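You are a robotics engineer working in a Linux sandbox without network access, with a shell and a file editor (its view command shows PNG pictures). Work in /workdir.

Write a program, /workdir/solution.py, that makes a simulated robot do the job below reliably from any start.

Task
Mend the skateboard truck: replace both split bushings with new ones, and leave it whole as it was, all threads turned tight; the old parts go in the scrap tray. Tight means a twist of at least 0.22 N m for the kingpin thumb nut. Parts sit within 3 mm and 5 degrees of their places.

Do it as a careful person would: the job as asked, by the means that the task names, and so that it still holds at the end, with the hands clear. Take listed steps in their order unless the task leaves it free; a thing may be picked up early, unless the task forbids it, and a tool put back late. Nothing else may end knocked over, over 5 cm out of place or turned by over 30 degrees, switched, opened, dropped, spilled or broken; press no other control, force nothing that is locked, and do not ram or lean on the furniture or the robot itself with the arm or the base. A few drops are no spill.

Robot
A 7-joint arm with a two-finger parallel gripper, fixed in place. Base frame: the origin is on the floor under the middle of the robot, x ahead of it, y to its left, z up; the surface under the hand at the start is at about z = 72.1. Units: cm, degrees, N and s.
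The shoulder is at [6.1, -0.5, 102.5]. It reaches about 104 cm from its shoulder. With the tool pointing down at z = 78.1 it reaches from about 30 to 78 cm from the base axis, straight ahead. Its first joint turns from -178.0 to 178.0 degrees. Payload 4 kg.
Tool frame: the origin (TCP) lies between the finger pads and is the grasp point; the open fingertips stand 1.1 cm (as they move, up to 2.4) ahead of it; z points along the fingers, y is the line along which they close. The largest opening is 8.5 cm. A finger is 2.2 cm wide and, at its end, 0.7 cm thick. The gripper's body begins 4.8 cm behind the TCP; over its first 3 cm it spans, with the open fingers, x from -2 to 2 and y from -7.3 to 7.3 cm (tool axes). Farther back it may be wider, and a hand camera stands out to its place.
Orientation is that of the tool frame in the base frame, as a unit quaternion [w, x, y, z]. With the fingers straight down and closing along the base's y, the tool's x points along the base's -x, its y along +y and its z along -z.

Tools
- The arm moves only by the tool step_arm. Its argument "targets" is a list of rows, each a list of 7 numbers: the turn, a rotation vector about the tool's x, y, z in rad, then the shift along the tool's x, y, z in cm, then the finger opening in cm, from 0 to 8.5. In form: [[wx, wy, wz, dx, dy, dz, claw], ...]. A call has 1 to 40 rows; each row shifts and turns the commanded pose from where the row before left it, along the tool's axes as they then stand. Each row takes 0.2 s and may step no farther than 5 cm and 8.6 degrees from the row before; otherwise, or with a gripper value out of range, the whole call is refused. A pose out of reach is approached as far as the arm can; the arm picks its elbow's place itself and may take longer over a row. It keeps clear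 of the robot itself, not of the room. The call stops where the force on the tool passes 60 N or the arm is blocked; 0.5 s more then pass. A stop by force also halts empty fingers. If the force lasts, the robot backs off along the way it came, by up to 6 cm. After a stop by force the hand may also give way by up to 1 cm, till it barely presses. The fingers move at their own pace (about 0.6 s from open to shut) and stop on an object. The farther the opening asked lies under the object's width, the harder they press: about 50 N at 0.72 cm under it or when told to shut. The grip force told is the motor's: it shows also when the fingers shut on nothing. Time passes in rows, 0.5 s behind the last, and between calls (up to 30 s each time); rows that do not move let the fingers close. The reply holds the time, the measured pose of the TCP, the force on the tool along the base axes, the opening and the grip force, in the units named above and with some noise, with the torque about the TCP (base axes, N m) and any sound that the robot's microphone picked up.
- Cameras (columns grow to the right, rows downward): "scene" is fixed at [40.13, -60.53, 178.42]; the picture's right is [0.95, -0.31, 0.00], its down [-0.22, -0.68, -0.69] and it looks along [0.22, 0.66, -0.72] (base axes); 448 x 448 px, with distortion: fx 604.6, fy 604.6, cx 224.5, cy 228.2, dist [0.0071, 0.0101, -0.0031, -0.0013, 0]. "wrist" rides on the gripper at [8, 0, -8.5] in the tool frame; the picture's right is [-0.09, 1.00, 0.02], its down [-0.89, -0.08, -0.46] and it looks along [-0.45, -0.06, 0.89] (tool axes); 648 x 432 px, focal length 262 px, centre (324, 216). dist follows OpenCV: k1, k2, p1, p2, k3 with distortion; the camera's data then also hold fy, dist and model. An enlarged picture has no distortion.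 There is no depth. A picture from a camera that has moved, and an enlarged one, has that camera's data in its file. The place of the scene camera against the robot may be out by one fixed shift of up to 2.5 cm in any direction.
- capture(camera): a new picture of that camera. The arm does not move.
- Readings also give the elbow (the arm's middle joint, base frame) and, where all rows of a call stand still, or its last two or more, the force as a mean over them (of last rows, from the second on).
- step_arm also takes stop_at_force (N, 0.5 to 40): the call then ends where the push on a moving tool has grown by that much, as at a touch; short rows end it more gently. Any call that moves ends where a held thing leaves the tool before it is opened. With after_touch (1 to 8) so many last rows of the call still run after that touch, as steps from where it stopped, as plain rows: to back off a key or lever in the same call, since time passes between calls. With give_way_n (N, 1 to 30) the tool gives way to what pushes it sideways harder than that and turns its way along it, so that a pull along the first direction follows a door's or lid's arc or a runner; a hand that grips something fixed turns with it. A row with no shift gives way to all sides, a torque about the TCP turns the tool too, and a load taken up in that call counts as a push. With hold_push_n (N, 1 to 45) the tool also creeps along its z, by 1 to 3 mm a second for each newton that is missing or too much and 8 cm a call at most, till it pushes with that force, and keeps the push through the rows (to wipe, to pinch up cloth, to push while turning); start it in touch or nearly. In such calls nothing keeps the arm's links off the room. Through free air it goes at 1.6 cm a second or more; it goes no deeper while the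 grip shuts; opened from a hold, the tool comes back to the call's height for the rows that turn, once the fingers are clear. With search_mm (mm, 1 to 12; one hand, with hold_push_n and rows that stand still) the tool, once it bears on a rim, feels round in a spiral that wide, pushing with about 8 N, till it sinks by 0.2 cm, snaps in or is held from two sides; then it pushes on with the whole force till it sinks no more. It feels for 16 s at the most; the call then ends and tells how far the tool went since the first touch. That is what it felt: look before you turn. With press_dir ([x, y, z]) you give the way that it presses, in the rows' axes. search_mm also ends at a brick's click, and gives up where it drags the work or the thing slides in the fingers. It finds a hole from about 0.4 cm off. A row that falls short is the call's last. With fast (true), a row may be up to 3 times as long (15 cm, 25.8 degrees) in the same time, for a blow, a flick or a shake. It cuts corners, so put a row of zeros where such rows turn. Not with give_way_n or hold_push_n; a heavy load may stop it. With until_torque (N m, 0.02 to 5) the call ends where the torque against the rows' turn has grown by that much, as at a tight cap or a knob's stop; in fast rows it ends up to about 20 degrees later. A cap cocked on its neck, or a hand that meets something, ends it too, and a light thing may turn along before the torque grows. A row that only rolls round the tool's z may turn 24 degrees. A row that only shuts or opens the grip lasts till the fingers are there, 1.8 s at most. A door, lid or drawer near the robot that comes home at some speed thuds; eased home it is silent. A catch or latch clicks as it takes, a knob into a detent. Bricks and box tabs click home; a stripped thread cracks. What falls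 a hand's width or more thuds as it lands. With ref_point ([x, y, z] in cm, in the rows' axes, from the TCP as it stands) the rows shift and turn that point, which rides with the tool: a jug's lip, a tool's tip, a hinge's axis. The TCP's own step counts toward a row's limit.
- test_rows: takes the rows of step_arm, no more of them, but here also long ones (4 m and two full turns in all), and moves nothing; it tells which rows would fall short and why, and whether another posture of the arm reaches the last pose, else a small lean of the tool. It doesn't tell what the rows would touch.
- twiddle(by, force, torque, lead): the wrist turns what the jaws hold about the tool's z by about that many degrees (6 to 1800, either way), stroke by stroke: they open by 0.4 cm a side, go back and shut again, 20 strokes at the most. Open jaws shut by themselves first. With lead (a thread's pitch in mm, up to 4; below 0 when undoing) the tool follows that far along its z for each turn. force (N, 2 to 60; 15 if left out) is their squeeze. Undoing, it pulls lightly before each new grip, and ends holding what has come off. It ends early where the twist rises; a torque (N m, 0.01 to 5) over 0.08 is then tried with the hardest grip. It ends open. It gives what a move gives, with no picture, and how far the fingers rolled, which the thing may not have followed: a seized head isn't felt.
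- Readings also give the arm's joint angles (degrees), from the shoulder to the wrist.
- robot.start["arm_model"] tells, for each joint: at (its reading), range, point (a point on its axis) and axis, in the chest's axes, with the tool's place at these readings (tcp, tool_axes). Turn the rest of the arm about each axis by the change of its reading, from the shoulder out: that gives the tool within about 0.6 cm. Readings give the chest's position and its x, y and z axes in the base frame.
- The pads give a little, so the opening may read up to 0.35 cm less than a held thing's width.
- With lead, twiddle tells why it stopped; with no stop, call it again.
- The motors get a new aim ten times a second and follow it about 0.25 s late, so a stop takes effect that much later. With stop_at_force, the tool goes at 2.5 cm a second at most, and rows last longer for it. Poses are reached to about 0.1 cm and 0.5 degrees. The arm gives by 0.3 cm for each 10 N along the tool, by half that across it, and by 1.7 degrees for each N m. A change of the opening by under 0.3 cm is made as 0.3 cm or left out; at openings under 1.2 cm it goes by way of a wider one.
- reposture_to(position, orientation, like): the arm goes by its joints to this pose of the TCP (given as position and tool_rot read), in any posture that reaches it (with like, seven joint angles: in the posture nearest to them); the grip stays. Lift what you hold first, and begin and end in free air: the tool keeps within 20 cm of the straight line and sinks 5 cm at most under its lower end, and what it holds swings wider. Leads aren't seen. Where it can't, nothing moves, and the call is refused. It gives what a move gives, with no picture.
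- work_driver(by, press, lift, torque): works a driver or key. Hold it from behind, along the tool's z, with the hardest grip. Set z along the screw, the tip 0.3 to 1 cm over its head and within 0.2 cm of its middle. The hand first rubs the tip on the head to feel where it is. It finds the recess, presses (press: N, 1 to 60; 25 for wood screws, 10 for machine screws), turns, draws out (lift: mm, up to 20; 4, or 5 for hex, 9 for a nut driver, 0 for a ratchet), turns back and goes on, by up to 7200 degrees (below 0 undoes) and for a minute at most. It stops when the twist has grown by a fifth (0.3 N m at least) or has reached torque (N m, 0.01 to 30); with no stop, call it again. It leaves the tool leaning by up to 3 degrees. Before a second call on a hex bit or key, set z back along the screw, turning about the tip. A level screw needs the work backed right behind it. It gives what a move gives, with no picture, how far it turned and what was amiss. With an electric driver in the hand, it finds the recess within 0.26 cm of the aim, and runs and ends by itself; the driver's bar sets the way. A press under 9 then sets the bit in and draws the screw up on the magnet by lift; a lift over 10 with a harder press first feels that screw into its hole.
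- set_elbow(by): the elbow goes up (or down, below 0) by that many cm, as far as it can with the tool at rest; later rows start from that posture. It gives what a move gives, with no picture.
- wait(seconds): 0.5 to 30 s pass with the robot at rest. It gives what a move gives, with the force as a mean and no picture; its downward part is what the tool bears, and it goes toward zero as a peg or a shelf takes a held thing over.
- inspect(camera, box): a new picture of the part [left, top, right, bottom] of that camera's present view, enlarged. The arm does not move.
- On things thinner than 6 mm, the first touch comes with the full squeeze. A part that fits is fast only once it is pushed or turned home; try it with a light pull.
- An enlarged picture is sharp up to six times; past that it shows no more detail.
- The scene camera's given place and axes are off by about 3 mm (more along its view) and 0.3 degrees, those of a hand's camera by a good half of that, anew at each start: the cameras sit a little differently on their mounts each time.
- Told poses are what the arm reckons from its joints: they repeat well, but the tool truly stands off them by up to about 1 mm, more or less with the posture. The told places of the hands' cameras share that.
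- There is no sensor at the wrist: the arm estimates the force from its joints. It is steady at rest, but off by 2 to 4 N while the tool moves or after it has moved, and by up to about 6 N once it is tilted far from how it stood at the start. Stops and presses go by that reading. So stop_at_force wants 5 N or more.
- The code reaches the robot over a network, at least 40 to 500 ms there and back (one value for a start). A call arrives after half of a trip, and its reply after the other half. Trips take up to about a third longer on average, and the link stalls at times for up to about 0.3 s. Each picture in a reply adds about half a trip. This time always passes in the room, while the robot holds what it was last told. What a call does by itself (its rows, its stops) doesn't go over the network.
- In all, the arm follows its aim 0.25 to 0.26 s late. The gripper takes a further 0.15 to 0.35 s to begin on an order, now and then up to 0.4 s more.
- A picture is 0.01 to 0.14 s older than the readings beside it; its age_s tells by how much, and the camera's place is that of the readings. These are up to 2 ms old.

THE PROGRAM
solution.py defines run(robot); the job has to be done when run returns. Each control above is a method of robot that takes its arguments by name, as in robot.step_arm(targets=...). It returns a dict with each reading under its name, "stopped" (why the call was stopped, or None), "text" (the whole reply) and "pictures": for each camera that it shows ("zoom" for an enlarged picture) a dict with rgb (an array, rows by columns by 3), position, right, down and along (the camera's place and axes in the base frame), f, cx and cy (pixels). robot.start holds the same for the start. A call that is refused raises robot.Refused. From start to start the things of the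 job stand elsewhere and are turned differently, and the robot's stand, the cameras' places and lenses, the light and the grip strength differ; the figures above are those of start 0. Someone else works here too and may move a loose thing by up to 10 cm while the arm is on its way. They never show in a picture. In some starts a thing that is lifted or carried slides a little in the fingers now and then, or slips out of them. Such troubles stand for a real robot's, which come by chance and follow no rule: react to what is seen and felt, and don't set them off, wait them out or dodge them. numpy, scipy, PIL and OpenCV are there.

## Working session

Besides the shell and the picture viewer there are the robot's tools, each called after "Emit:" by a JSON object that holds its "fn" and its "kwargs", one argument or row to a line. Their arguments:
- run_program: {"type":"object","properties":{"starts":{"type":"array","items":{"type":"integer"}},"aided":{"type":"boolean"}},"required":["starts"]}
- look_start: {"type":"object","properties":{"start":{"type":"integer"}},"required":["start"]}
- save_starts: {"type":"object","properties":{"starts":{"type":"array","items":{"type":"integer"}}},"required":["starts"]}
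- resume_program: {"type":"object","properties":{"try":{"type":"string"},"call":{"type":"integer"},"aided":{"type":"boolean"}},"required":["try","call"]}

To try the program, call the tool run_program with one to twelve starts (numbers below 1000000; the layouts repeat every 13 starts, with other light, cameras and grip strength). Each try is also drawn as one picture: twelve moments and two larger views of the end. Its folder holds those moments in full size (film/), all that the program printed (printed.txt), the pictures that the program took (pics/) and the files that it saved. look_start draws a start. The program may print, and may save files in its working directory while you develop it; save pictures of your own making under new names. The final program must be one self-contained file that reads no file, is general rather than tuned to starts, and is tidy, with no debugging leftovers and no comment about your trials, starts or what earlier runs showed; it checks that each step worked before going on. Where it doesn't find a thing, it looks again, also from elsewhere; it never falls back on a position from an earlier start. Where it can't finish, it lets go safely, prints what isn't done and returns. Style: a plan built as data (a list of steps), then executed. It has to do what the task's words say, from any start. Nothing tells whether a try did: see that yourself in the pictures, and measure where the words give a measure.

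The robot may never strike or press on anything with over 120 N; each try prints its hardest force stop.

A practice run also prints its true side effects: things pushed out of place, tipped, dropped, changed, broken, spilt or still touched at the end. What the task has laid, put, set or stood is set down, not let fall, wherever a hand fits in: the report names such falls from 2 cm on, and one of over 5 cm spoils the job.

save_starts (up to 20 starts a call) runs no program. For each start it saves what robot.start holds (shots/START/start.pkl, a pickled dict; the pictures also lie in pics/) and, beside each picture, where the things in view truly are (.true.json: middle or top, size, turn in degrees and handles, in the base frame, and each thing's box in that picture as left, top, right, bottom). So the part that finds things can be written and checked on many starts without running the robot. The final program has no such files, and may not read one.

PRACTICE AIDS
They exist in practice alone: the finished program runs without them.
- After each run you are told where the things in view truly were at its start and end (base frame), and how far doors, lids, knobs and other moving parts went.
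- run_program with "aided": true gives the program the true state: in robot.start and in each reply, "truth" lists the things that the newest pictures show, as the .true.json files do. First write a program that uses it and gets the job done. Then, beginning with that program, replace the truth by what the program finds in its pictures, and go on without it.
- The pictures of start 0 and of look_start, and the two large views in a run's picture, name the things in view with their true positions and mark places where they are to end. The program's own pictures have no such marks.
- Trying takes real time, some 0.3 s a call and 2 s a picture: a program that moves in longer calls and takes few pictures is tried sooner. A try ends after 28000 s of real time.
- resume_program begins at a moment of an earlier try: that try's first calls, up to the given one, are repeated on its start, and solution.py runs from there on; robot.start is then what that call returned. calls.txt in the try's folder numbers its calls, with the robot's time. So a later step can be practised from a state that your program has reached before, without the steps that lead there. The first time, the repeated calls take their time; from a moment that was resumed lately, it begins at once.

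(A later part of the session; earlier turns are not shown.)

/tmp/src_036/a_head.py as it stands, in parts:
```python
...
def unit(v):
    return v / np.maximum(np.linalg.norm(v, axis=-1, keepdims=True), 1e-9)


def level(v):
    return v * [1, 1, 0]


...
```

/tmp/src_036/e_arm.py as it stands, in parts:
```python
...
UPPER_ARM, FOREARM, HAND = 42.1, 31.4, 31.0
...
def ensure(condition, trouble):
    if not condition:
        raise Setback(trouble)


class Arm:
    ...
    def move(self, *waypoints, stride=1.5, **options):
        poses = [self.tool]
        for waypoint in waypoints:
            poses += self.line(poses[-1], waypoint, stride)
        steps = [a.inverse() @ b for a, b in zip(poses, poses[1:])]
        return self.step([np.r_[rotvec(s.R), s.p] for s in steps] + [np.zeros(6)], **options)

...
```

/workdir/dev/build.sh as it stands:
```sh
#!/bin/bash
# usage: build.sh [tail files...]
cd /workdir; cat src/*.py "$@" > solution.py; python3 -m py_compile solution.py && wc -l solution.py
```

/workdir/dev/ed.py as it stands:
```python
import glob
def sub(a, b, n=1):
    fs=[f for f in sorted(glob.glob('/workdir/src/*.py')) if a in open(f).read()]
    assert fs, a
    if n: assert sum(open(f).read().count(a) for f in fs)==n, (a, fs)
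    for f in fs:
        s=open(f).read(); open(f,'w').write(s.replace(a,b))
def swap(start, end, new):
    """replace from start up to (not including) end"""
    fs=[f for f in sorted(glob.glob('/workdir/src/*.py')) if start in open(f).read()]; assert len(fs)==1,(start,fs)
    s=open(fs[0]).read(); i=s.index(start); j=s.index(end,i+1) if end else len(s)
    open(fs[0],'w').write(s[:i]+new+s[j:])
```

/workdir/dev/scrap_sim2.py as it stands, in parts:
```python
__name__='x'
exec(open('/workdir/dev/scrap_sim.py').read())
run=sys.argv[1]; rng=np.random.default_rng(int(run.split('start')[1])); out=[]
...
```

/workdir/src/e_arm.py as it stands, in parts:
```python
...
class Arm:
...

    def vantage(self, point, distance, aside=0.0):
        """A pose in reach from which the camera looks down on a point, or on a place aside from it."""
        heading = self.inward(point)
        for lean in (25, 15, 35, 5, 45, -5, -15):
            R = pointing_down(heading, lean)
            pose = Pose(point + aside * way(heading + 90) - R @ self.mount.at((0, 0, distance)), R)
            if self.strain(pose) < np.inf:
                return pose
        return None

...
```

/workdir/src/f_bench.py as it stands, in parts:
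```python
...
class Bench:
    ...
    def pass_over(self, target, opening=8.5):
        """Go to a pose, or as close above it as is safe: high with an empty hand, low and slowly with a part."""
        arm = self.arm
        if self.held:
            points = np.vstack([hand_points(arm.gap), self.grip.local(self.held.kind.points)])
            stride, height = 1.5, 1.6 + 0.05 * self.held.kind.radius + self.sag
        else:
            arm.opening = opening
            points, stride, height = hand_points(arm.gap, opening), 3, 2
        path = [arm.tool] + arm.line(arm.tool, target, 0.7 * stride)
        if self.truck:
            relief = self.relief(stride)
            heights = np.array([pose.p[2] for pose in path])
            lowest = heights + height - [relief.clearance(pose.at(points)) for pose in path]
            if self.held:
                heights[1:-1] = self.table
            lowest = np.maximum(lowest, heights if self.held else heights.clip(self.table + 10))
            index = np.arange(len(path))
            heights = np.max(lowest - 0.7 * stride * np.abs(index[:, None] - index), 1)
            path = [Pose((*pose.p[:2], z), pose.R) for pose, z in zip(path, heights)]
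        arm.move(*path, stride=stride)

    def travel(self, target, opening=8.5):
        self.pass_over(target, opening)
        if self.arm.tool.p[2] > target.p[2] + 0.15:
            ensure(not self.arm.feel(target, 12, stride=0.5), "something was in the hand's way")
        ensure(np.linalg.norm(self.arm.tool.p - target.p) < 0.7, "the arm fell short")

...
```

Emit:
{"fn": "run_program", "kwargs": {
  "starts": [19,20,13,5],
  "aided": true
}}

```text
start 19: the program crashed; ended at 2021 s after 910 calls; force stops 0; side effects: none; picture: runs/039_start19/film.png
truly, at the start (base frame, cm): barrel bushing middle [30.9, 56.8, 72.2], turned -59.0 degrees; wheeled truck hanger middle [50.2, 50.7, 81.7], turned -46.0 degrees; barrel bushing middle [35.4, 54.2, 72.2], turned 65.0 degrees; kingpin thumb nut middle [51.7, 49.1, 83.7], turned -46.0 degrees; split bushing middle [51.7, 49.1, 82.0], turned -46.0 degrees; scrap tray inside top [39.7, 74.1, 71.5], turned -40.0 degrees; spares tray middle [33.6, 57.7, 71.7], turned -44.0 degrees
truly, at the end (base frame, cm): barrel bushing middle [30.9, 56.8, 72.2], turned -59.0 degrees; wheeled truck hanger middle [50.2, 50.7, 81.7], turned -46.0 degrees; barrel bushing middle [35.4, 54.2, 72.2], turned 65.0 degrees; kingpin thumb nut middle [53.5, 18.5, 72.0], turned 176.0 degrees; split bushing middle [51.2, 35.4, 72.2], turned 130.0 degrees; scrap tray inside top [39.7, 74.1, 71.5], turned -40.0 degrees; truck leaflet middle [63.1, 78.8, 84.4], turned -52.0 degrees
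too many calls

start 20: the program ran to its end; ended at 1295 s after 508 calls; force stops 1, the hardest at 79 N; side effects: none; picture: runs/039_start20/film.png
truly, at the start (base frame, cm): barrel bushing middle [51.6, 25.1, 72.6], turned -38.0 degrees; wheeled truck hanger middle [64.0, -5.3, 82.1], turned -89.0 degrees; barrel bushing middle [53.1, 18.1, 72.6], turned 126.0 degrees; kingpin thumb nut middle [64.1, -7.5, 84.3], turned 51.0 degrees; split bushing middle [64.1, -7.5, 82.5], turned -89.0 degrees; scrap tray inside top [71.2, 16.5, 71.9], turned -94.0 degrees
truly, at the end (base frame, cm): barrel bushing middle [51.6, 25.1, 72.6], turned -38.0 degrees; wheeled truck hanger middle [64.0, -5.3, 82.1], turned -89.0 degrees; barrel bushing middle [53.1, 18.1, 72.6], turned 126.0 degrees; kingpin thumb nut middle [55.2, -20.3, 73.1], turned 57.0 degrees; split bushing middle [64.1, -7.5, 82.5], turned -89.0 degrees; scrap tray inside top [71.2, 16.5, 71.9], turned -94.0 degrees; truck leaflet middle [89.6, -9.0, 84.8], turned -93.0 degrees; scrap tray middle [71.2, 16.5, 73.0], turned -94.0 degrees; spares tray middle [53.6, 23.1, 72.1], turned -72.0 degrees
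Not done: undo the thumb nut and lay it aside

start 13: the program ran to its end; ended at 668 s after 214 calls; force stops 0; side effects: none; picture: runs/039_start13/film.png
truly, at the start (base frame, cm): barrel bushing middle [58.9, 24.2, 73.2], turned 16.0 degrees; wheeled truck hanger middle [73.2, 5.1, 82.7], turned -91.0 degrees; barrel bushing middle [57.0, 19.6, 73.2], turned -124.0 degrees; kingpin thumb nut middle [73.1, 2.9, 84.7], turned -91.0 degrees; split bushing middle [73.1, 2.9, 81.1], turned -91.0 degrees; split bushing middle [73.1, 2.9, 83.1], turned -91.0 degrees; scrap tray inside top [80.8, 26.8, 72.5], turned -75.0 degrees
truly, at the end (base frame, cm): barrel bushing middle [58.9, 24.2, 73.2], turned 16.0 degrees; wheeled truck hanger middle [73.2, 5.1, 82.7], turned -91.0 degrees; barrel bushing middle [57.0, 19.6, 73.2], turned -124.0 degrees; kingpin thumb nut middle [51.7, -18.6, 73.1], turned 176.0 degrees; split bushing middle [73.1, 2.9, 81.1], turned -91.0 degrees; split bushing middle [83.5, 27.1, 73.7], turned -70.0 degrees; scrap tray inside top [80.8, 26.8, 72.5], turned -75.0 degrees; spares tray middle [58.2, 20.1, 72.7], turned -93.0 degrees; scrap tray middle [80.8, 26.8, 73.6], turned -75.0 degrees
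Done: both bushings are replaced, the nut is tight and the old ones lie in the s

start 5: the program ran to its end; ended at 406 s after 96 calls; force stops 0; side effects: none; picture: runs/039_start5/film.png
truly, at the start (base frame, cm): barrel bushing middle [55.1, 20.7, 73.2], turned -35.0 degrees; wheeled truck hanger middle [66.6, -2.2, 82.7], turned -97.0 degrees; barrel bushing middle [53.4, 12.0, 73.2], turned -82.0 degrees; kingpin thumb nut middle [66.4, -4.4, 84.7], turned -97.0 degrees; split bushing middle [66.4, -4.4, 83.0], turned -97.0 degrees; scrap tray inside top [75.4, 21.3, 72.5], turned -90.0 degrees; spares tray middle [54.7, 17.4, 72.7], turned -116.0 degrees
truly, at the end (base frame, cm): barrel bushing middle [55.1, 20.7, 73.2], turned -35.0 degrees; wheeled truck hanger middle [66.6, -2.2, 82.7], turned -97.0 degrees; barrel bushing middle [53.4, 12.0, 73.2], turned -82.0 degrees; kingpin thumb nut middle [43.8, -25.1, 73.0], turned 83.0 degrees; split bushing middle [66.4, -4.4, 83.0], turned -97.0 degrees; scrap tray inside top [75.4, 21.3, 72.5], turned -90.0 degrees; spares tray middle [54.7, 17.4, 72.7], turned -116.0 degrees; scrap tray middle [75.4, 21.3, 73.6], turned -90.0 degrees; truck leaflet middle [93.6, -8.6, 85.3], turned -105.0 degrees
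Not done: stage
```

```bash
cd /workdir && for s in 19 20 13 5; do echo == $s; grep -E "^(STAGE|DRAW|Setback|STEP (stage|undo|scrap))" runs/039_start$s/log.txt | cut -c1-170 | uniq -c; done; grep -n -B8 -A6 "60 N\|passed" runs/039_start20/log.txt | cut -c1-200 | head -40; echo; grep -B8 "^Setback" runs/039_start5/log.txt | cut -c1-200 | head -22
```

```text
== 19
      1 STEP stage call 44
      1 STAGE -9.32300634194483 -11.618176751664741 -33.708821779852414 True
      1 STAGED [ -9.85 -11.19  -6.67] yaw -96.8 z [-57.2   4.   -0.2] <<run_path>.Pose object at 0x7f730259a8d0>
      1 STEP undo the thumb nut and lay it aside call 159
      2 Setback (undo the thumb nut and lay it aside): something was in the hand's way
      1 STEP stage call 423
      1 STAGE -9.483691599820164 -10.404340245324466 -13.996450595832066 True
      1 STAGED [-9.89 -9.48 -7.03] yaw -2.7 z [57.2 -3.4  0.3] <<run_path>.Pose object at 0x7f730144ce30>
      1 STEP scrap the upper split bushing if it fell short call 635
      1 Setback (scrap the upper split bushing if it fell short): something was in the hand's way
      1 Setback (scrap the upper split bushing if it fell short): the fingers missed it
      1 DRAW OUT [  9.24 -15.21  -4.76] yaw -179.4 z [57.1 -0.  -4.6]
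      1 DRAWN False [  9.24 -15.21  -4.76] yaw -179.4 z [57.1 -0.  -4.6]
      1 Setback (scrap the upper split bushing if it fell short): the hand cannot get at it
== 20
      1 STEP stage call 44
      1 STAGE -9.17334184991385 -9.077299826874746 50.33105990375036 False
      1 Setback (stage): the arm fell short
      1 STAGE -9.384850651451075 -12.473997010469809 43.67429805966265 True
      1 STAGED [ -9.02 -12.77  -6.47] yaw 60.4 z [-47.2  32.5  -0.3] None
      1 STEP undo the thumb nut and lay it aside call 174
      1 DRAW OUT [ -9.02 -12.77  -6.47] yaw 60.4 z [-47.2  32.5  -0.3]
      1 DRAWN False [ -9.02 -12.77  -6.47] yaw 60.4 z [-47.2  32.5  -0.3]
      1 Setback (undo the thumb nut and lay it aside): the hand cannot get at it
      1 DRAW OUT [ -9.03 -12.76  -6.43] yaw 61.5 z [-47.3  32.3  -0.4]
      1 DRAWN False [ -9.03 -12.76  -6.43] yaw 61.5 z [-47.3  32.3  -0.4]
      1 Setback (undo the thumb nut and lay it aside): the hand cannot get at it
      1 DRAW OUT [ -9.   -12.75  -6.47] yaw 60.4 z [-47.3  32.3  -0.4]
      1 DRAWN False [ -9.   -12.75  -6.47] yaw 60.4 z [-47.3  32.3  -0.4]
      1 Setback (undo the thumb nut and lay it aside): the hand cannot get at it
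      1 DRAW OUT [ -9.02 -12.79  -6.41] yaw 59.8 z [-47.1  32.7  -0.3]
      1 DRAWN False [ -9.02 -12.79  -6.41] yaw 59.8 z [-47.1  32.7  -0.3]
      1 Setback (undo the thumb nut and lay it aside): the hand cannot get at it
      1 DRAW OUT [ -8.98 -12.7   -6.54] yaw 61.0 z [-47.3  32.4  -0.5]
      1 DRAWN False [ -8.98 -12.7   -6.54] yaw 61.0 z [-47.3  32.4  -0.5]
      1 Setback (undo the thumb nut and lay it aside): the hand cannot get at it
== 13
      1 STEP stage call 44
      1 STAGE -9.502425060123777 -14.168577052356444 43.36335495355797 False
      1 STAGED [ -9.65 -14.22  -7.13] yaw -169.9 z [-3.9 -0.4 57.2] None
      1 STEP undo the thumb nut and lay it aside call 84
      1 DRAW OUT [ -9.65 -14.22  -7.13] yaw -169.9 z [-3.9 -0.4 57.2]
      1 DRAWN True [-14.74 -13.24  -7.19] yaw -169.8 z [-0.4 -0.  57.3]
      1 STEP stage call 116
      1 STAGE -9.729327794150912 -14.490476563041579 8.806074697513665 True
      1 STAGED [-10.33 -14.78  -7.29] yaw -13.8 z [ 56.2 -10.9   0.8] <<run_path>.Pose object at 0x7f31472bd970>
      1 STEP scrap the upper split bushing if it fell short call 198
== 5
      1 STEP stage call 44
      1 STAGE -9.552501493495587 -11.08096539432793 11.655074641706861 True
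      1 Setback (stage): the arm fell short
      1 STAGE -9.232609136082173 -9.408839189368129 47.25453899174312 True
      1 Setback (stage): the arm fell short
106-   .90 r26{'stop_at_force': 10} t332 [ 53.33 -19.44  74.45] J7 74 [ 43.7 -17.5] F [0.5, -0.8, 1.1] gap 3.17 43.9  
107-      J [-71.7, 104.6, -70.7, 137.3, -10.6, -89.3, 73.9]
108-   .91 r2 t334 [ 53.11 -19.63  74.33] J7 74 [ 43.7 -17.5] F [-3.7, -3.5, -1.4] gap 4.99 0.0  
109-      J [-72.3, 104.7, -70.3, 137.4, -10.4, -88.9, 74.0]
110-   .92 r13 t336 [ 49.12 -17.7   74.45] J7 74 [ 43.8 -17.5] F [0.4, -0.2, 0.5] gap 5.04 0.1  ['out of reach, approached as far as the arm can: row 10 (row 10: joint 4 at its end (1 is at the should
111-      J [-72.4, 108.5, -68.0, 144.9, -6.3, -97.8, 74.1]
112-   .93 r15 t338 [ 49.25 -17.76  74.97] J7 99 [ 43.6 -17.3] F [-0.3, -0.1, 1.5] gap 5.04 0.2  ['out of reach, approached as far as the arm can: row 1 (row 1: joint 2, 4 at its end (1 is at the shou
113-      J [-75.3, 126.0, -85.2, 145.0, -7.1, -102.3, 99.1]
114:   .94 reposture_to{'position': [43.67794077754096, -15.642519439790425, 93.48635031024014], 'orientation': [-1.1577673747894465e-17, 0.9819621175208542, -0.18907776113007102, -6.012783820529355e-
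115-      J [-76.5, 101.3, -66.4, 137.8, -8.9, -71.2, 76.8]
116-   .95 r15 t345 [ 54.13 -20.67  89.97] J7 115 [22.4 -8.8] F [1.6, 0.7, 1.7] gap 8.52 0.0  ['stops so far: 1, the hardest at 79 N']
117-  L NUT 96 [0.38, 0.34, 0.32, 0.31, 0.3] [] 4.4s
118-  L NUT 97 [0.35, 0.34, 0.31, 0.24, 0.22] [] 3.8s
119-  L NUT 98 [0.19, 0.18, 0.16] [] 2.9s
120-  L NUT 99 [0.45, 0.42, 0.39, 0.32, 0.29] [array([  2. , -10.1,  -0.9]), array([  0.2, -11.3,  -1.2])] 3.7s

   .67 r10{'stop_at_force': 12} t342 [ 49.5  -12.71  78.  ] J7 5 [-16.9   4.8] F [-0.8, 0.5, 1.7] gap 4.37 0.0  
   .68 r17{'stop_at_force': 8} t346 [ 49.52 -12.75  74.91] J7 6 [-17.1   5. ] F [-0.3, -1.4, 1.4] gap 4.37 0.1  
   .69 r2 t348 [ 49.54 -12.76  74.94] J7 6 [-17.1   5. ] F [-0.5, -1.6, 1.9] gap 3.19 42.4  
   .70 r3 t349 [ 49.56 -12.74  76.4 ] J7 6 [-17.1   5. ] F [0.3, -0.5, 1.3] gap 3.19 41.7  
   .71 r13 t352 [ 47.82 -12.27  76.81] J7 29 [35.3 -9.5] F [-1.2, -0.3, 2.0] gap 3.19 41.7  ['out of reach, approached as far as the arm can: row 11 (row 11: joint 4 at its end (1 is at the shoulder);
      J [-41.6, 53.2, -32.9, 144.9, -19.9, -56.2, 28.9]
   .72 r4{'stop_at_force': 12} t354 [ 47.79 -12.19  76.86] J7 37 [35.7 -9.5] F [-1.4, -0.8, 0.6] gap 3.19 42.4  ['out of reach, approached as far as the arm can: row 1 (row 1: joint 4 at its end (1 is
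      J [-47.2, 57.6, -41.5, 145.1, -24.6, -60.6, 37.3]
Setback (stage): the arm fell short
--
   .80 r9{'stop_at_force': 12} t370 [ 50.02 -11.15  78.15] J7 149 [-17.3   4.4] F [-0.4, 0.8, 1.7] gap 4.37 0.1  
   .81 r16{'stop_at_force': 8} t374 [ 49.94 -11.15  75.18] J7 148 [-17.    3.8] F [-1.4, -0.9, 0.8] gap 4.37 0.1  
   .82 r2 t375 [ 49.95 -11.16  75.2 ] J7 148 [-16.9   3.7] F [-1.5, -0.7, 0.5] gap 3.19 41.4  
   .83 r3 t376 [ 49.97 -11.13  76.7 ] J7 149 [-16.9   3.7] F [-0.9, 0.3, 0.3] gap 3.19 41.4  
   .84 r14 t382 [ 48.22 -10.83  76.72] J7 53 [36.3 -8.7] F [-1.2, 0.4, 0.7] gap 3.19 42.0  ['out of reach, approached as far as the arm can: row 12 (row 12: joint 4 at its end (1 is at the shoulder); 
      J [-57.8, 76.8, -66.0, 145.0, -36.9, -78.0, 53.3]
   .85 r4{'stop_at_force': 12} t383 [ 48.19 -10.79  76.67] J7 70 [36.2 -8.6] F [-0.4, 0.9, 1.9] gap 3.19 41.9  ['out of reach, approached as far as the arm can: row 1 (row 1: joint 4 at its end (1 is 
      J [-61.4, 93.6, -81.9, 144.9, -41.1, -93.4, 70.5]
Setback (stage): the arm fell short
```

```bash
cd /workdir && cp -r src /tmp/src_drawout && cp /tmp/src_036/*.py src/ && dev/build.sh && cmp solution.py runs/036_start400/solution.py && echo same-as-036; for d in runs/*; do if [ -f $d/log.txt ] && grep -q "^! DROP\|^STAGE" $d/log.txt; then continue; fi; f=$d/printed.txt; [ -f $d/log.txt ] && f=$d/log.txt; if grep -q "^Done\|^Not done" $f 2>/dev/null; then n=$(grep -c "^Setback" $f); [ $n -gt 0 ] && echo "$d: $(grep '^Setback' $f | cut -c9-110 | uniq | head -3 | tr '\n' '|') $(grep -o '^Done\|^Not done' $f)"; fi; done; echo; ls runs | cut -c1-3 | uniq -c | tr '\n' ' '
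```

```text
1420 solution.py
same-as-036
runs/016_start0: (scrap the lower split bushing): there is no free place for it in reach| Not done
runs/016_start6: (find a second new bushing): something was in the hand's way| Not done
runs/016_start9: (scrap the lower split bushing): it did not come to stand where it should| Not done
runs/018_start0: (lift off the hanger and lay it aside): it did not come to stand where it should| Done
runs/018_start2: (fit the hanger): the fingers missed it| Not done
runs/018_start6: (scrap the lower split bushing): it is nowhere to be seen| Not done
runs/018_start8: (lift off the hanger and lay it aside): it did not come to stand where it should|(fit the new lower bushing): it is not to be seen on its seat| Done
runs/018_start9: (fit the new upper bushing): it is not to be seen on its seat|(fit the new upper bushing): a pose was out of reach|(fit the new upper bushing): it is nowhere to be seen| Not done
runs/020_start1: (fit the hanger): it does not lie still| Done
runs/020_start11: (scrap the lower split bushing): there is no free place for it in reach| Not done
runs/020_start3: (scrap the lower split bushing): there is no free place for it in reach| Not done
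runs/020_start8: (scrap the lower split bushing): stopped in row 5: the held thing left the tool; the commanded pose is|(scrap the lower split bushing): a pose was out of reach| Not done
runs/021_start11: (lift off the hanger and lay it aside): stopped in row 5: the held thing left the tool; the commanded | Done
runs/021_start2: (fit the new upper bushing): the hand cannot get at it| Done
runs/021_start3: (scrap the lower split bushing): stopped in row 14: the held thing left the tool; the commanded pose i| Done
runs/021_start9: (set the thumb nut on the thread): the fingers missed it| Done
runs/029_start301: (lift off the hanger and lay it aside): stopped in row 6: the held thing left the tool; the commanded |(lift off the hanger and lay it aside): stopped in row 23: the held thing left the tool; the commanded| Done
runs/029_start302: (turn the thumb nut tight): the nut bound above its seat| Done
runs/029_start304: (lift off the hanger and lay it aside): it did not come to stand where it should|(fit the hanger): something was in the hand's way| Done
runs/030_start301: (undo the thumb nut and lay it aside): stopped in row 32: the held thing left the tool; the commanded |(scrap the lower split bushing): stopped in row 15: the held thing left the tool; the commanded pose i| Done
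runs/031_start0: (b scrap tray): the hand cannot get at it| Not done
runs/031_start1: (b scrap tray): the hand cannot get at it| Not done
runs/036_start400: (fit the new upper bushing): stopped in row 2: the held thing left the tool; the commanded pose is now|(fit the new upper bushing): the hand cannot get at it| Not done
runs/036_start401: (lift off the hanger and lay it aside): the arm fell short| Done
runs/036_start408: (undo the thumb nut and lay it aside): stopped in row 9: the held thing left the tool; the commanded p|(set the thumb nut on the thread): stopped in row 13: the held thing left the tool; the commanded pose|(set the thumb nut on the thread): the hand cannot get at it| Not done

      1 003       1 004       1 005       1 006       1 007       1 008       1 009       1 010       1 011       1 012       1 013       2 014      12 015       3 016       1 017       6 018       1 019       8 020      10 021      12 022       1 023       9 024      10 025      12 026      12 027      12 028      12 029       3 030       2 031       2 032      12 033      12 034       2 035      12 036       1 037       4 038       4 039 
```

```bash
cd /workdir && dev/build.sh dev/t_log.py dev/t_job.py
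```

```text
1513 solution.py
```

Emit:
{"fn": "run_program", "kwargs": {
  "starts": [401,406,409],
  "aided": true
}}

```text
start 401: the program ran to its end; ended at 809 s after 217 calls; force stops 0; side effects: none; picture: runs/040_start401/film.png
truly, at the start (base frame, cm): barrel bushing middle [58.1, 18.6, 72.8], turned 32.0 degrees; wheeled truck hanger middle [65.4, -7.8, 82.3], turned -85.0 degrees; barrel bushing middle [62.9, 15.8, 72.8], turned 76.0 degrees; kingpin thumb nut middle [65.6, -10.0, 84.5], turned -175.0 degrees; split bushing middle [65.6, -10.0, 82.6], turned -85.0 degrees; scrap tray inside top [77.0, 18.2, 72.1], turned -119.0 degrees
truly, at the end (base frame, cm): barrel bushing middle [65.7, -10.0, 82.6], turned -68.0 degrees; wheeled truck hanger middle [65.5, -7.8, 82.3], turned -85.0 degrees; kingpin thumb nut middle [65.6, -10.0, 84.3], turned -145.0 degrees; split bushing middle [79.0, 18.7, 72.8], turned 16.0 degrees; split bushing middle [76.1, 17.5, 72.8], turned 15.0 degrees; scrap tray inside top [77.1, 18.2, 72.1], turned -119.0 degrees; spares tray middle [61.3, 16.7, 72.3], turned -71.0 degrees; truck leaflet middle [93.0, -13.6, 84.9], turned -81.0 degrees
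Done: both bushings are replaced, the nut is tight and the old ones lie in the s

start 406: the program ran to its end; ended at 822 s after 212 calls; force stops 0; side effects: none; picture: runs/040_start406/film.png
truly, at the start (base frame, cm): barrel bushing middle [59.5, 25.8, 73.2], turned -173.0 degrees; wheeled truck hanger middle [69.3, 1.1, 82.7], turned -92.0 degrees; barrel bushing middle [55.0, 21.2, 73.2], turned -12.0 degrees; kingpin thumb nut middle [69.2, -1.1, 84.9], turned 168.0 degrees; split bushing middle [69.2, -1.1, 83.1], turned -92.0 degrees; scrap tray inside top [82.8, 25.9, 72.5], turned -89.0 degrees; spares tray middle [59.0, 24.0, 72.7], turned -137.0 degrees
truly, at the end (base frame, cm): wheeled truck hanger middle [69.3, 1.0, 82.7], turned -92.0 degrees; kingpin thumb nut middle [69.2, -1.1, 84.8], turned 153.0 degrees; split bushing middle [80.8, 24.4, 73.2], turned 19.0 degrees; split bushing middle [84.2, 26.1, 73.2], turned 18.0 degrees; scrap tray inside top [82.8, 25.9, 72.5], turned -89.0 degrees; spares tray middle [59.0, 24.0, 72.7], turned -137.0 degrees; truck leaflet middle [91.8, -6.5, 85.4], turned -93.0 degrees
Done: both bushings are replaced, the nut is tight and the old ones lie in the s

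start 409: the program ran to its end; ended at 915 s after 227 calls; force stops 0; side effects: none; picture: runs/040_start409/film.png
truly, at the start (base frame, cm): barrel bushing middle [30.9, 56.8, 72.2], turned -59.0 degrees; wheeled truck hanger middle [50.2, 50.7, 81.7], turned -46.0 degrees; barrel bushing middle [35.4, 54.2, 72.2], turned 65.0 degrees; kingpin thumb nut middle [51.7, 49.1, 83.7], turned -46.0 degrees; split bushing middle [51.7, 49.1, 80.0], turned -46.0 degrees; split bushing middle [51.7, 49.1, 82.0], turned -46.0 degrees; scrap tray inside top [39.7, 74.1, 71.5], turned -40.0 degrees; spares tray middle [33.6, 57.7, 71.7], turned -44.0 degrees
truly, at the end (base frame, cm): wheeled truck hanger middle [50.3, 50.7, 81.7], turned -46.0 degrees; barrel bushing middle [51.8, 49.1, 82.0], turned 3.0 degrees; kingpin thumb nut middle [51.7, 49.1, 83.7], turned -53.0 degrees; split bushing middle [39.0, 71.8, 72.2], turned 66.0 degrees; split bushing middle [40.6, 76.0, 72.2], turned 66.0 degrees; scrap tray inside top [39.8, 74.4, 71.5], turned -40.0 degrees; spares tray middle [33.6, 57.7, 71.7], turned -44.0 degrees
Done: both bushings are replaced, the nut is tight and the old ones lie in the s
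```

```bash
cd /workdir && grep -c Setback runs/040_*/log.txt; sed -n '/^STEP lift off/,/^STEP scrap the upper/p' runs/040_start401/log.txt | cut -c1-250; grep "^STEP" runs/040_start401/log.txt | awk '{print $NF}' | tr '\n' ' '; echo; grep -l "out of reach" runs/02[2-8]_*/log.txt runs/040_*/log.txt; sed -n 80,112p runs/036_start401/calls.txt | cut -c1-200
```

```text
runs/040_start401/log.txt:1
runs/040_start406/log.txt:0
runs/040_start409/log.txt:0
STEP lift off the hanger and lay it aside call 85
   .86 r24 t328 [75.86 17.66 87.37] J7 1 [ 0.6 -0.5] F [-0.2, 0.1, -1.0] gap 4.87 0.2  ['out of reach, approached as far as the arm can: row 5 (row 5: joint 4 at its end (1 is at the shoulder); short by 2.6 cm and 0.0 degrees)']
Setback (lift off the hanger and lay it aside): the arm fell short
   .87 r8{'stop_at_force': 20} t330 [75.64 17.63 89.52] J7 1 [ 1.1 -0.1] F [0.1, 0.1, 0.0] gap 4.87 0.1  ['out of reach, approached as far as the arm can: row 6 (row 6: joint 4 at its end (1 is at the shoulder); short by 0.5 cm and 0.0 degrees)']
   .88 r18 t332 [75.39 17.5  91.43] J7 2 [ 1.6 -0. ] F [0.1, 0.5, 0.3] gap 4.87 0.1  ['out of reach, approached as far as the arm can: row 1 (row 1: joint 4 at its end (1 is at the shoulder); short by 1.1 cm and 0.0 degrees)']
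   .89 r40{'stop_at_force': 12} t340 [64.05  1.19 89.28] J7 -25 [ 1.  -4.6] F [0.1, -0.6, -0.5] gap 4.87 0.0  
   .90 r26{'stop_at_force': 12} t346 [56.89 -8.98 87.92] J7 -46 [ 0.5 -7.6] F [0.4, 0.4, 0.2] gap 4.87 0.1  
  M glimpse HANGER [91] 0.65 [65.35 -6.61 82.43] yaw 5.2 z [ 0.1  0.1 57.3] | truck [0.01 3.27 2.48] yaw 0.0 z [ 0.1  0.1 57.3] | err [-0.05  1.19  0.13] y-85.0 t0
   .92 r3 t349 [56.95 -8.78 89.6 ] J7 -48 [ 0.9 -8.2] F [-0.6, 0.0, -0.4] gap 4.87 0.0  
   .93 r5{'stop_at_force': 12} t351 [56.85 -8.84 87.93] J7 -47 [ 0.4 -8.1] F [-0.2, -0.1, 1.0] gap 4.87 0.0  
  M glimpse HANGER [94] 0.65 [65.36 -6.58 82.43] yaw 5.2 z [ 0.   0.2 57.3] | truck [0.01 3.29 2.48] yaw 0.0 z [ 0.1  0.2 57.3] | err [-0.04  1.22  0.13] y-85.0 t0
   .95 r2 t353 [56.97 -8.85 87.96] J7 -46 [ 0.9 -8.3] F [-0.2, 0.2, 0.3] gap 4.87 0.1  
   .96 r24{'stop_at_force': 10} t359 [56.96 -9.49 83.57] J7 -44 [ 0.3 -8.1] F [-1.2, 0.3, 0.1] gap 4.87 0.0  
   .97 r2 t361 [56.97 -9.49 83.61] J7 -44 [ 0.5 -8. ] F [-1.3, -0.6, 0.4] gap 3.6 65.0  
   .98 r15{'stop_at_force': 40} t364 [56.96 -9.52 87.7 ] J7 -46 [ 0.5 -7.9] F [0.1, -0.1, -3.1] gap 3.6 65.9  
  M see_grip HANGER [99] 0.73 [65.33 -6.64 86.56] yaw 5.2 z [ 0.  -0.5 57.3] | hand [-8.6  -2.1   1.16] yaw -89.8 z [ -0.2  -8.4 -56.7] | err [-0.07  1.16  0.16] y-85.0 t0
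   .100 r22 t370 [ 50.01 -22.92  79.84] J7 48 [-8.7 -0.9] F [0.6, -0.9, -2.5] gap 3.6 65.1  
   .101 r7{'stop_at_force': 12} t372 [ 50.12 -22.95  77.12] J7 49 [-9.1 -0.8] F [0.7, 0.0, -2.3] gap 3.6 65.2  
  M see_grip HANGER [102] 0.77 [ 47.02 -14.57  76.67] yaw 95.0 z [17.3  1.2 54.6] | hand [-8.62 -2.09  1.19] yaw -89.8 z [ -0.3  -8.4 -56.7] | err [-0.88  0.03  0.47] y5.0 t17
   .103 r3 t373 [ 50.11 -22.97  77.3 ] J7 49 [-9.1 -0.9] F [1.2, 0.6, -3.2] gap 3.6 65.3  
   .104 r3{'stop_at_force': 12} t374 [ 50.05 -22.9   76.35] J7 49 [-9.  -0.8] F [0.1, 0.1, -1.9] gap 3.6 64.6  
   .105 r16{'stop_at_force': 7} t377 [ 50.15 -22.96  75.07] J7 49 [-8.9 -0.9] F [-0.6, 0.7, -1.7] gap 3.6 65.0 stopped in row 11: the force on the tool changed by as much as was asked; the commanded pose now lies on the r 
   .106 r2 t379 [ 50.04 -22.94  75.06] J7 49 [-8.9 -0.9] F [-0.2, 0.0, 1.2] gap 4.84 0.0  
   .107 r6 t380 [ 50.68 -22.82  79.  ] J7 48 [-8.9 -0.9] F [0.8, -0.2, -1.2] gap 4.84 0.0  
  M glimpse HANGER [108] 0.68 [ 46.95 -14.6   74.58] yaw 95.0 z [16.6  1.3 54.8] | truck [-19.05  -3.03  -5.37] yaw 89.8 z [16.7 -0.2 54.8] | err [-0.95 -0.    0.48] y5.0 t17
STEP scrap the upper split bushing if it fell short call 108
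0 10 20 26 32 38 44 70 85 108 108 123 138 154 169 184 208 210 212 214 214 214 214 216 216 
runs/022_start16/log.txt
runs/022_start25/log.txt
runs/025_start18/log.txt
runs/025_start19/log.txt
runs/025_start23/log.txt
runs/025_start25/log.txt
runs/025_start8/log.txt
runs/027_start13/log.txt
runs/027_start14/log.txt
runs/027_start15/log.txt
runs/027_start25/log.txt
runs/040_start401/log.txt
80 314.9 s step_arm
81 314.9 s inspect
82 321.5 s step_arm
83 322.7 s step_arm
84 324.2 s step_arm
85 324.3 s inspect
86 327.6 s step_arm
87 329.9 s step_arm
88 331.6 s step_arm
89 340.1 s step_arm
90 345.9 s step_arm
91 346.0 s inspect
92 349.0 s step_arm
93 350.6 s step_arm
94 350.6 s inspect
95 353.2 s step_arm
96 358.4 s step_arm
97 360.2 s step_arm
98 363.8 s step_arm
99 363.9 s inspect
100 369.1 s step_arm
101 370.9 s step_arm
102 370.9 s inspect
103 372.4 s step_arm
104 373.8 s step_arm
105 376.2 s step_arm
106 377.6 s step_arm
107 379.5 s step_arm
108 379.6 s inspect
109 388.5 s step_arm
110 389.7 s step_arm
111 389.8 s inspect
112 391.2 s step_arm
```

```bash
cd /workdir && for f in runs/025_start{18,19,23,25,8}/log.txt runs/027_start{13,14,15,25}/log.txt; do echo "== $f"; awk '/^STEP/{s=$0} /out of reach/{print s; print substr($0,1,260); getline; print substr($0,1,120)}' $f | sed 's/approached as far as the arm can//; s/(1 is at the shoulder)//' | head -6; done
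```

```text
== runs/025_start18/log.txt
STEP scrap the lower split bushing call 126
   .165 r9 t550 [ 86.94  -3.15 102.52] J7 3 [24.2  0. ] F [-0.5, 1.5, -1.1] gap 8.53 0.1  ['out of reach, : row 8 (row 8: joint 4 at its end ; short by 1.1 cm and 0.0 degrees)']
   .167 r13 t554 [ 87.13   4.23 102.49] J7 -2 [24.5  0.2] F [1.0, 2.0, -0.1] gap 8.53 0.0  ['out of reach, approached as
STEP scrap the lower split bushing call 126
   .183 r11 t583 [ 87.22  -4.08 102.59] J7 5 [24.7  0. ] F [1.8, -1.1, 0.2] gap 8.53 0.1  ['out of reach, : row 10 (row 10: joint 4 at its end ; short by 0.9 cm and 1.0 degrees)']
   .185 r13 t586 [ 87.31   3.83 102.5 ] J7 -2 [24.8 -0.1] F [-1.6, 1.8, -0.3] gap 8.53 0.0  ['out of reach, approached a
== runs/025_start19/log.txt
STEP scrap the upper split bushing if it fell short call 300
   .395 r8 t1146 [64.78 58.67 96.82] J7 -4 [18.  16.1] F [1.4, -1.6, -1.7] gap 8.49 0.0  ['out of reach, : row 7 (row 7: joint 4 at its end ; short by 1.0 cm and 1.0 degrees)']
   .397 r11 t1150 [73.25 49.8  95.63] J7 6 [18.8 16. ] F [0.8, 0.6, -2.2] gap 8.49 0.0  
STEP scrap the upper split bushing if it fell short call 300
   .1110 r11 t2285 [ 41.93  85.5  100.87] J7 1 [15.6 37.7] F [0.0, -1.3, -3.3] gap 8.49 0.2  ['out of reach, : row 6 (row 6: joint 4 at its end ; short by 0.8 cm and 0.0 degrees)']
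  M look_closer OLD_BUSHING [1111, 1109, 1107] 0.17 [43.45 91.32 69.61] yaw 126.4 z [-39.4  41.4   3.9] | truck [23.25 3
== runs/025_start23/log.txt
STEP scrap the lower split bushing call 189
   .208 r13 t759 [86.58 15.98 99.81] J7 4 [23.6  6.3] F [-0.5, -1.3, -0.5] gap 8.5 0.0  ['out of reach, : row 11 (row 11: joint 4 at its end ; short by 0.8 cm and 0.0 degrees)']
   .210 r12 t763 [85.87 23.23 97.41] J7 -1 [23.9  6.2] F [0.4, -1.0, 0.2] gap 8.5 0.1  ['out of reach, approached as far
STEP scrap the lower split bushing call 189
   .300 r8 t945 [88.09  8.14 98.87] J7 4 [24.  4.] F [-0.4, -0.7, -0.4] gap 8.5 0.0  ['out of reach, : row 7 (row 7: joint 4 at its end ; short by 2.0 cm and 1.0 degrees)']
   .302 r11 t948 [87.49 15.61 97.97] J7 -2 [24.3  3.9] F [-0.4, -0.2, 0.0] gap 8.5 0.1  ['out of reach, approached as fa
== runs/025_start25/log.txt
STEP take the upper split bushing off to the scrap tray call 86
   .135 r13 t485 [ 57.1   69.54 101.27] J7 -2 [19.5 24.8] F [0.3, 1.0, -1.7] gap 8.53 0.1  ['out of reach, : row 11 (row 11: joint 4 at its end ; short by 2.0 cm and 1.0 degrees)']
   .137 r13 t489 [ 67.21  63.69 102.37] J7 8 [25.6 31.5] F [-0.2, 1.6, -1.2] gap 8.53 0.0  
STEP take the upper split bushing off to the scrap tray call 86
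   .146 r12 t506 [62.87 59.81 98.46] J7 -3 [17.5 16.8] F [-0.4, 1.0, -2.0] gap 8.53 0.0  ['out of reach, : row 10 (row 10: joint 4 at its end ; short by 0.9 cm and 0.0 degrees)']
   .148 r12 t509 [66.39 56.98 97.77] J7 0 [18.1 16.8] F [-0.2, 0.3, -1.3] gap 8.53 0.1  ['out of reach, approached as fa
== runs/025_start8/log.txt
STEP take the upper split bushing off to the scrap tray call 70
   .98 r14 t386 [ 85.42  14.92 103.18] J7 5 [23.6  5.8] F [0.0, -1.3, 1.8] gap 8.51 0.1  ['out of reach, : row 13 (row 13: joint 4 at its end ; short by 1.4 cm and 0.0 degrees)']
   .100 r13 t389 [ 84.2   21.46 103.05] J7 -0 [23.9  6.3] F [-1.1, -0.2, 1.9] gap 8.51 0.1  ['out of reach, approached a
== runs/027_start13/log.txt
STEP take the upper split bushing off to the scrap tray call 70
   .96 r12 t387 [ 89.8   -8.32 100.52] J7 1 [27.8 -2.5] F [3.3, -1.9, 2.5] gap 8.52 0.1  ['out of reach, : row 8 (row 8: joint 4 at its end ; short by 1.2 cm and 1.0 degrees)']
  M look_closer OLD_BUSHING [97, 95, 93] 0.12 [94.87 -7.81 71.87] yaw 16.3 z [54.6 17.1  2.8] | truck [ 22.05 -10.13  -8
STEP take the upper split bushing off to the scrap tray call 70
   .147 r12 t483 [ 91.39  14.75 103.25] J7 5 [32.3  7.8] F [4.3, -0.1, 2.3] gap 8.52 0.0  ['out of reach, : row 3 (row 3: joint 4 at its end ; short by 0.4 cm and 1.0 degrees)']
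   .149 r14 t487 [89.35 28.35 96.55] J7 0 [32.   8.1] F [3.8, 0.0, 0.9] gap 8.52 0.0  
== runs/027_start14/log.txt
STEP take the upper split bushing off to the scrap tray call 70
   .98 r15 t391 [ 70.28  49.53 102.77] J7 -3 [20.2 14. ] F [1.1, -1.9, -1.2] gap 8.52 0.1  ['out of reach, : row 14 (row 14: joint 4 at its end ; short by 2.1 cm and 1.0 degrees)']
   .100 r13 t395 [ 72.43  46.87 102.66] J7 -0 [20.5 14. ] F [-0.3, -2.0, -0.6] gap 8.52 0.0  ['out of reach, approached 
STEP take the upper split bushing off to the scrap tray call 70
   .192 r10 t613 [ 69.91  50.01 102.55] J7 -3 [20.3 13.6] F [-0.2, -1.8, -0.3] gap 8.52 0.0  ['out of reach, : row 9 (row 9: joint 4 at its end ; short by 0.9 cm and 0.0 degrees)']
   .194 r13 t618 [ 75.28  42.47 102.51] J7 4 [20.2 13.9] F [-0.4, -1.1, -0.7] gap 8.52 0.2  ['out of reach, approached a
== runs/027_start15/log.txt
STEP take the upper split bushing off to the scrap tray call 91
   .188 r8 t590 [87.08 18.87 96.29] J7 -4 [24.   3.8] F [-1.3, 0.4, -0.4] gap 8.52 0.0  ['out of reach, : row 7 (row 7: joint 4 at its end ; short by 2.6 cm and 0.0 degrees)']
   .190 r11 t592 [87.41 17.04 97.07] J7 -3 [24.1  3.9] F [-0.9, 0.0, -0.3] gap 8.52 0.1  ['out of reach, approached as f
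STEP take the upper split bushing off to the scrap tray call 91
   .194 r8 t601 [86.63 20.61 96.71] J7 4 [23.3  7.4] F [-0.4, 0.0, -0.2] gap 8.52 0.1  ['out of reach, : row 7 (row 7: joint 4 at its end ; short by 1.8 cm and 1.0 degrees)']
   .196 r11 t604 [83.84 32.89 88.74] J7 -4 [23.1  7.5] F [-0.3, 0.9, 0.3] gap 8.52 0.1  
== runs/027_start25/log.txt
STEP scrap the lower split bushing call 181
   .232 r14 t837 [ 70.21  58.35 103.21] J7 0 [24.6 22.4] F [0.6, 0.6, -2.0] gap 8.53 0.0  ['out of reach, : row 8 (row 8: joint 4 at its end ; short by 0.7 cm and 0.0 degrees)']
   .234 r13 t839 [ 71.03  57.76 103.2 ] J7 2 [24.7 22.7] F [-1.6, 1.5, -1.9] gap 8.53 0.0  ['out of reach, approached as
STEP scrap the lower split bushing call 181
   .236 r16 t844 [ 66.76  62.36 103.14] J7 -0 [23.8 23.9] F [0.7, 0.7, -0.8] gap 8.53 0.2  ['out of reach, : row 6 (row 6: joint 4 at its end ; short by 0.8 cm and 1.0 degrees)']
   .238 r12 t846 [ 66.8   62.53 103.21] J7 1 [23.6 24.3] F [0.4, 1.1, -1.7] gap 8.53 0.0  ['out of reach, approached as 
```

```bash
cd /workdir && cat > /tmp/e3.py <<'EOF'
import sys; sys.path.insert(0,'/workdir/dev')
from ed import *
sub('''    def vantage(self, point, distance, aside=0.0):
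''','''    def within_reach(self, pose):
        """The pose, drawn level toward the robot if the arm is too short for it."""
        reach = pose.p - HAND * pose.z - self.shoulder
        spare = np.sqrt((UPPER_ARM + FOREARM - 0.4) ** 2 - reach[2] ** 2) - np.linalg.norm(level(reach))
        return pose + min(spare, 0) * unit(level(reach))

    def vantage(self, point, distance, aside=0.0):
''')
sub('''        arm.move(*path, stride=stride)
''','''        arm.move(*map(arm.within_reach, path), stride=stride)
''')
sub('''        if self.arm.tool.p[2] > target.p[2] + 0.15:
            ensure(not''','''        left = self.arm.tool.p - target.p
        if left[2] > 0.15 and np.linalg.norm(level(left)) < 4:
            ensure(not''')
EOF
python3 /tmp/e3.py && dev/build.sh dev/t_log.py dev/t_job.py
```

```text
1520 solution.py
```

Emit:
{"fn": "run_program", "kwargs": {
  "starts": [401,7,3,0],
  "aided": true
}}

```text
start 401: the program ran to its end; ended at 777 s after 211 calls; force stops 0; side effects: none; picture: runs/041_start401/film.png
truly, at the start (base frame, cm): barrel bushing middle [58.1, 18.6, 72.8], turned 32.0 degrees; wheeled truck hanger middle [65.4, -7.8, 82.3], turned -85.0 degrees; barrel bushing middle [62.9, 15.8, 72.8], turned 76.0 degrees; kingpin thumb nut middle [65.6, -10.0, 84.5], turned -175.0 degrees; split bushing middle [65.6, -10.0, 82.6], turned -85.0 degrees; scrap tray inside top [77.0, 18.2, 72.1], turned -119.0 degrees
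truly, at the end (base frame, cm): wheeled truck hanger middle [65.5, -7.9, 82.3], turned -85.0 degrees; barrel bushing middle [65.7, -10.0, 82.6], turned -24.0 degrees; kingpin thumb nut middle [65.6, -10.0, 84.3], turned -144.0 degrees; split bushing middle [79.3, 19.3, 72.8], turned 15.0 degrees; split bushing middle [76.2, 17.6, 72.8], turned 15.0 degrees; scrap tray inside top [77.0, 18.2, 72.1], turned -119.0 degrees; spares tray middle [61.3, 16.7, 72.3], turned -71.0 degrees; truck leaflet middle [93.0, -13.6, 84.9], turned -81.0 degrees
Done: both bushings are replaced, the nut is tight and the old ones lie in the s

start 7: the program ran to its end; ended at 838 s after 220 calls; force stops 0; side effects: none; picture: runs/041_start7/film.png
truly, at the start (base frame, cm): barrel bushing middle [51.6, 25.1, 72.6], turned -38.0 degrees; wheeled truck hanger middle [64.0, -5.3, 82.1], turned -89.0 degrees; barrel bushing middle [53.1, 18.1, 72.6], turned 126.0 degrees; kingpin thumb nut middle [64.1, -7.5, 84.3], turned 51.0 degrees; split bushing middle [64.1, -7.5, 80.5], turned -89.0 degrees; split bushing middle [64.1, -7.5, 82.5], turned -89.0 degrees; scrap tray inside top [71.2, 16.5, 71.9], turned -94.0 degrees
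truly, at the end (base frame, cm): barrel bushing middle [64.1, -7.5, 82.5], turned -158.0 degrees; wheeled truck hanger middle [64.1, -5.4, 82.1], turned -89.0 degrees; barrel bushing middle [64.1, -7.5, 80.5], turned 37.0 degrees; kingpin thumb nut middle [64.1, -7.5, 84.1], turned 73.0 degrees; split bushing middle [73.3, 17.1, 72.6], turned 14.0 degrees; split bushing middle [71.5, 12.9, 72.6], turned 14.0 degrees; scrap tray inside top [71.4, 16.6, 71.9], turned -94.0 degrees; spares tray middle [53.6, 23.1, 72.1], turned -72.0 degrees; scrap tray middle [71.4, 16.6, 73.0], turned -94.0 degrees
Done: both bushings are replaced, the nut is tight and the old ones lie in the s

start 3: the program ran to its end; ended at 822 s after 211 calls; force stops 0; side effects: none; picture: runs/041_start3/film.png
truly, at the start (base frame, cm): barrel bushing middle [59.5, 25.8, 73.2], turned -173.0 degrees; wheeled truck hanger middle [69.3, 1.1, 82.7], turned -92.0 degrees; barrel bushing middle [55.0, 21.2, 73.2], turned -12.0 degrees; kingpin thumb nut middle [69.2, -1.1, 84.9], turned 168.0 degrees; split bushing middle [69.2, -1.1, 81.1], turned -92.0 degrees; split bushing middle [69.2, -1.1, 83.1], turned -92.0 degrees; scrap tray inside top [82.8, 25.9, 72.5], turned -89.0 degrees; spares tray middle [59.0, 24.0, 72.7], turned -137.0 degrees
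truly, at the end (base frame, cm): barrel bushing middle [69.2, -1.2, 81.1], turned 125.0 degrees; wheeled truck hanger middle [69.3, 1.0, 82.7], turned -92.0 degrees; barrel bushing middle [69.3, -1.2, 83.1], turned -150.0 degrees; kingpin thumb nut middle [69.2, -1.1, 84.8], turned -167.0 degrees; split bushing middle [80.8, 24.8, 73.2], turned 19.0 degrees; split bushing middle [84.1, 26.3, 73.2], turned 20.0 degrees; scrap tray inside top [83.0, 25.9, 72.5], turned -89.0 degrees; spares tray middle [59.0, 24.0, 72.7], turned -137.0 degrees; truck leaflet middle [91.8, -6.5, 85.4], turned -93.0 degrees
Done: both bushings are replaced, the nut is tight and the old ones lie in the s

start 0: the program ran to its end; ended at 983 s after 227 calls; force stops 0; side effects: none; picture: runs/041_start0/film.png
truly, at the start (base frame, cm): barrel bushing middle [58.9, 24.2, 73.2], turned 16.0 degrees; wheeled truck hanger middle [73.2, 5.1, 82.7], turned -91.0 degrees; barrel bushing middle [57.0, 19.6, 73.2], turned -124.0 degrees; kingpin thumb nut middle [73.1, 2.9, 84.7], turned -91.0 degrees; split bushing middle [73.1, 2.9, 83.1], turned -91.0 degrees; scrap tray inside top [80.8, 26.8, 72.5], turned -75.0 degrees; spares tray middle [58.2, 20.1, 72.7], turned -93.0 degrees
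truly, at the end (base frame, cm): barrel bushing middle [73.2, 2.9, 83.1], turned -165.0 degrees; wheeled truck hanger middle [73.3, 5.1, 82.7], turned -91.0 degrees; kingpin thumb nut middle [73.1, 2.9, 84.7], turned -69.0 degrees; split bushing middle [80.1, 25.6, 73.2], turned 20.0 degrees; split bushing middle [83.0, 27.9, 73.2], turned 20.0 degrees; scrap tray inside top [80.9, 26.9, 72.5], turned -75.0 degrees; spares tray middle [58.2, 20.1, 72.7], turned -93.0 degrees; scrap tray middle [80.9, 26.9, 73.6], turned -75.0 degrees
Done: both bushings are replaced, the nut is tight and the old ones lie in the s
```

```bash
cd /workdir && grep -c "Setback\|out of reach" runs/041_*/log.txt; dev/build.sh && cp -r src /tmp/src_042 && python3 -m pyflakes solution.py 2>/dev/null; awk 'length>120' solution.py | wc -l; grep -n "pickle\|truth\|open(" solution.py
```

```text
runs/041_start0/log.txt:0
runs/041_start3/log.txt:0
runs/041_start401/log.txt:0
runs/041_start7/log.txt:0
1427 solution.py
0
```

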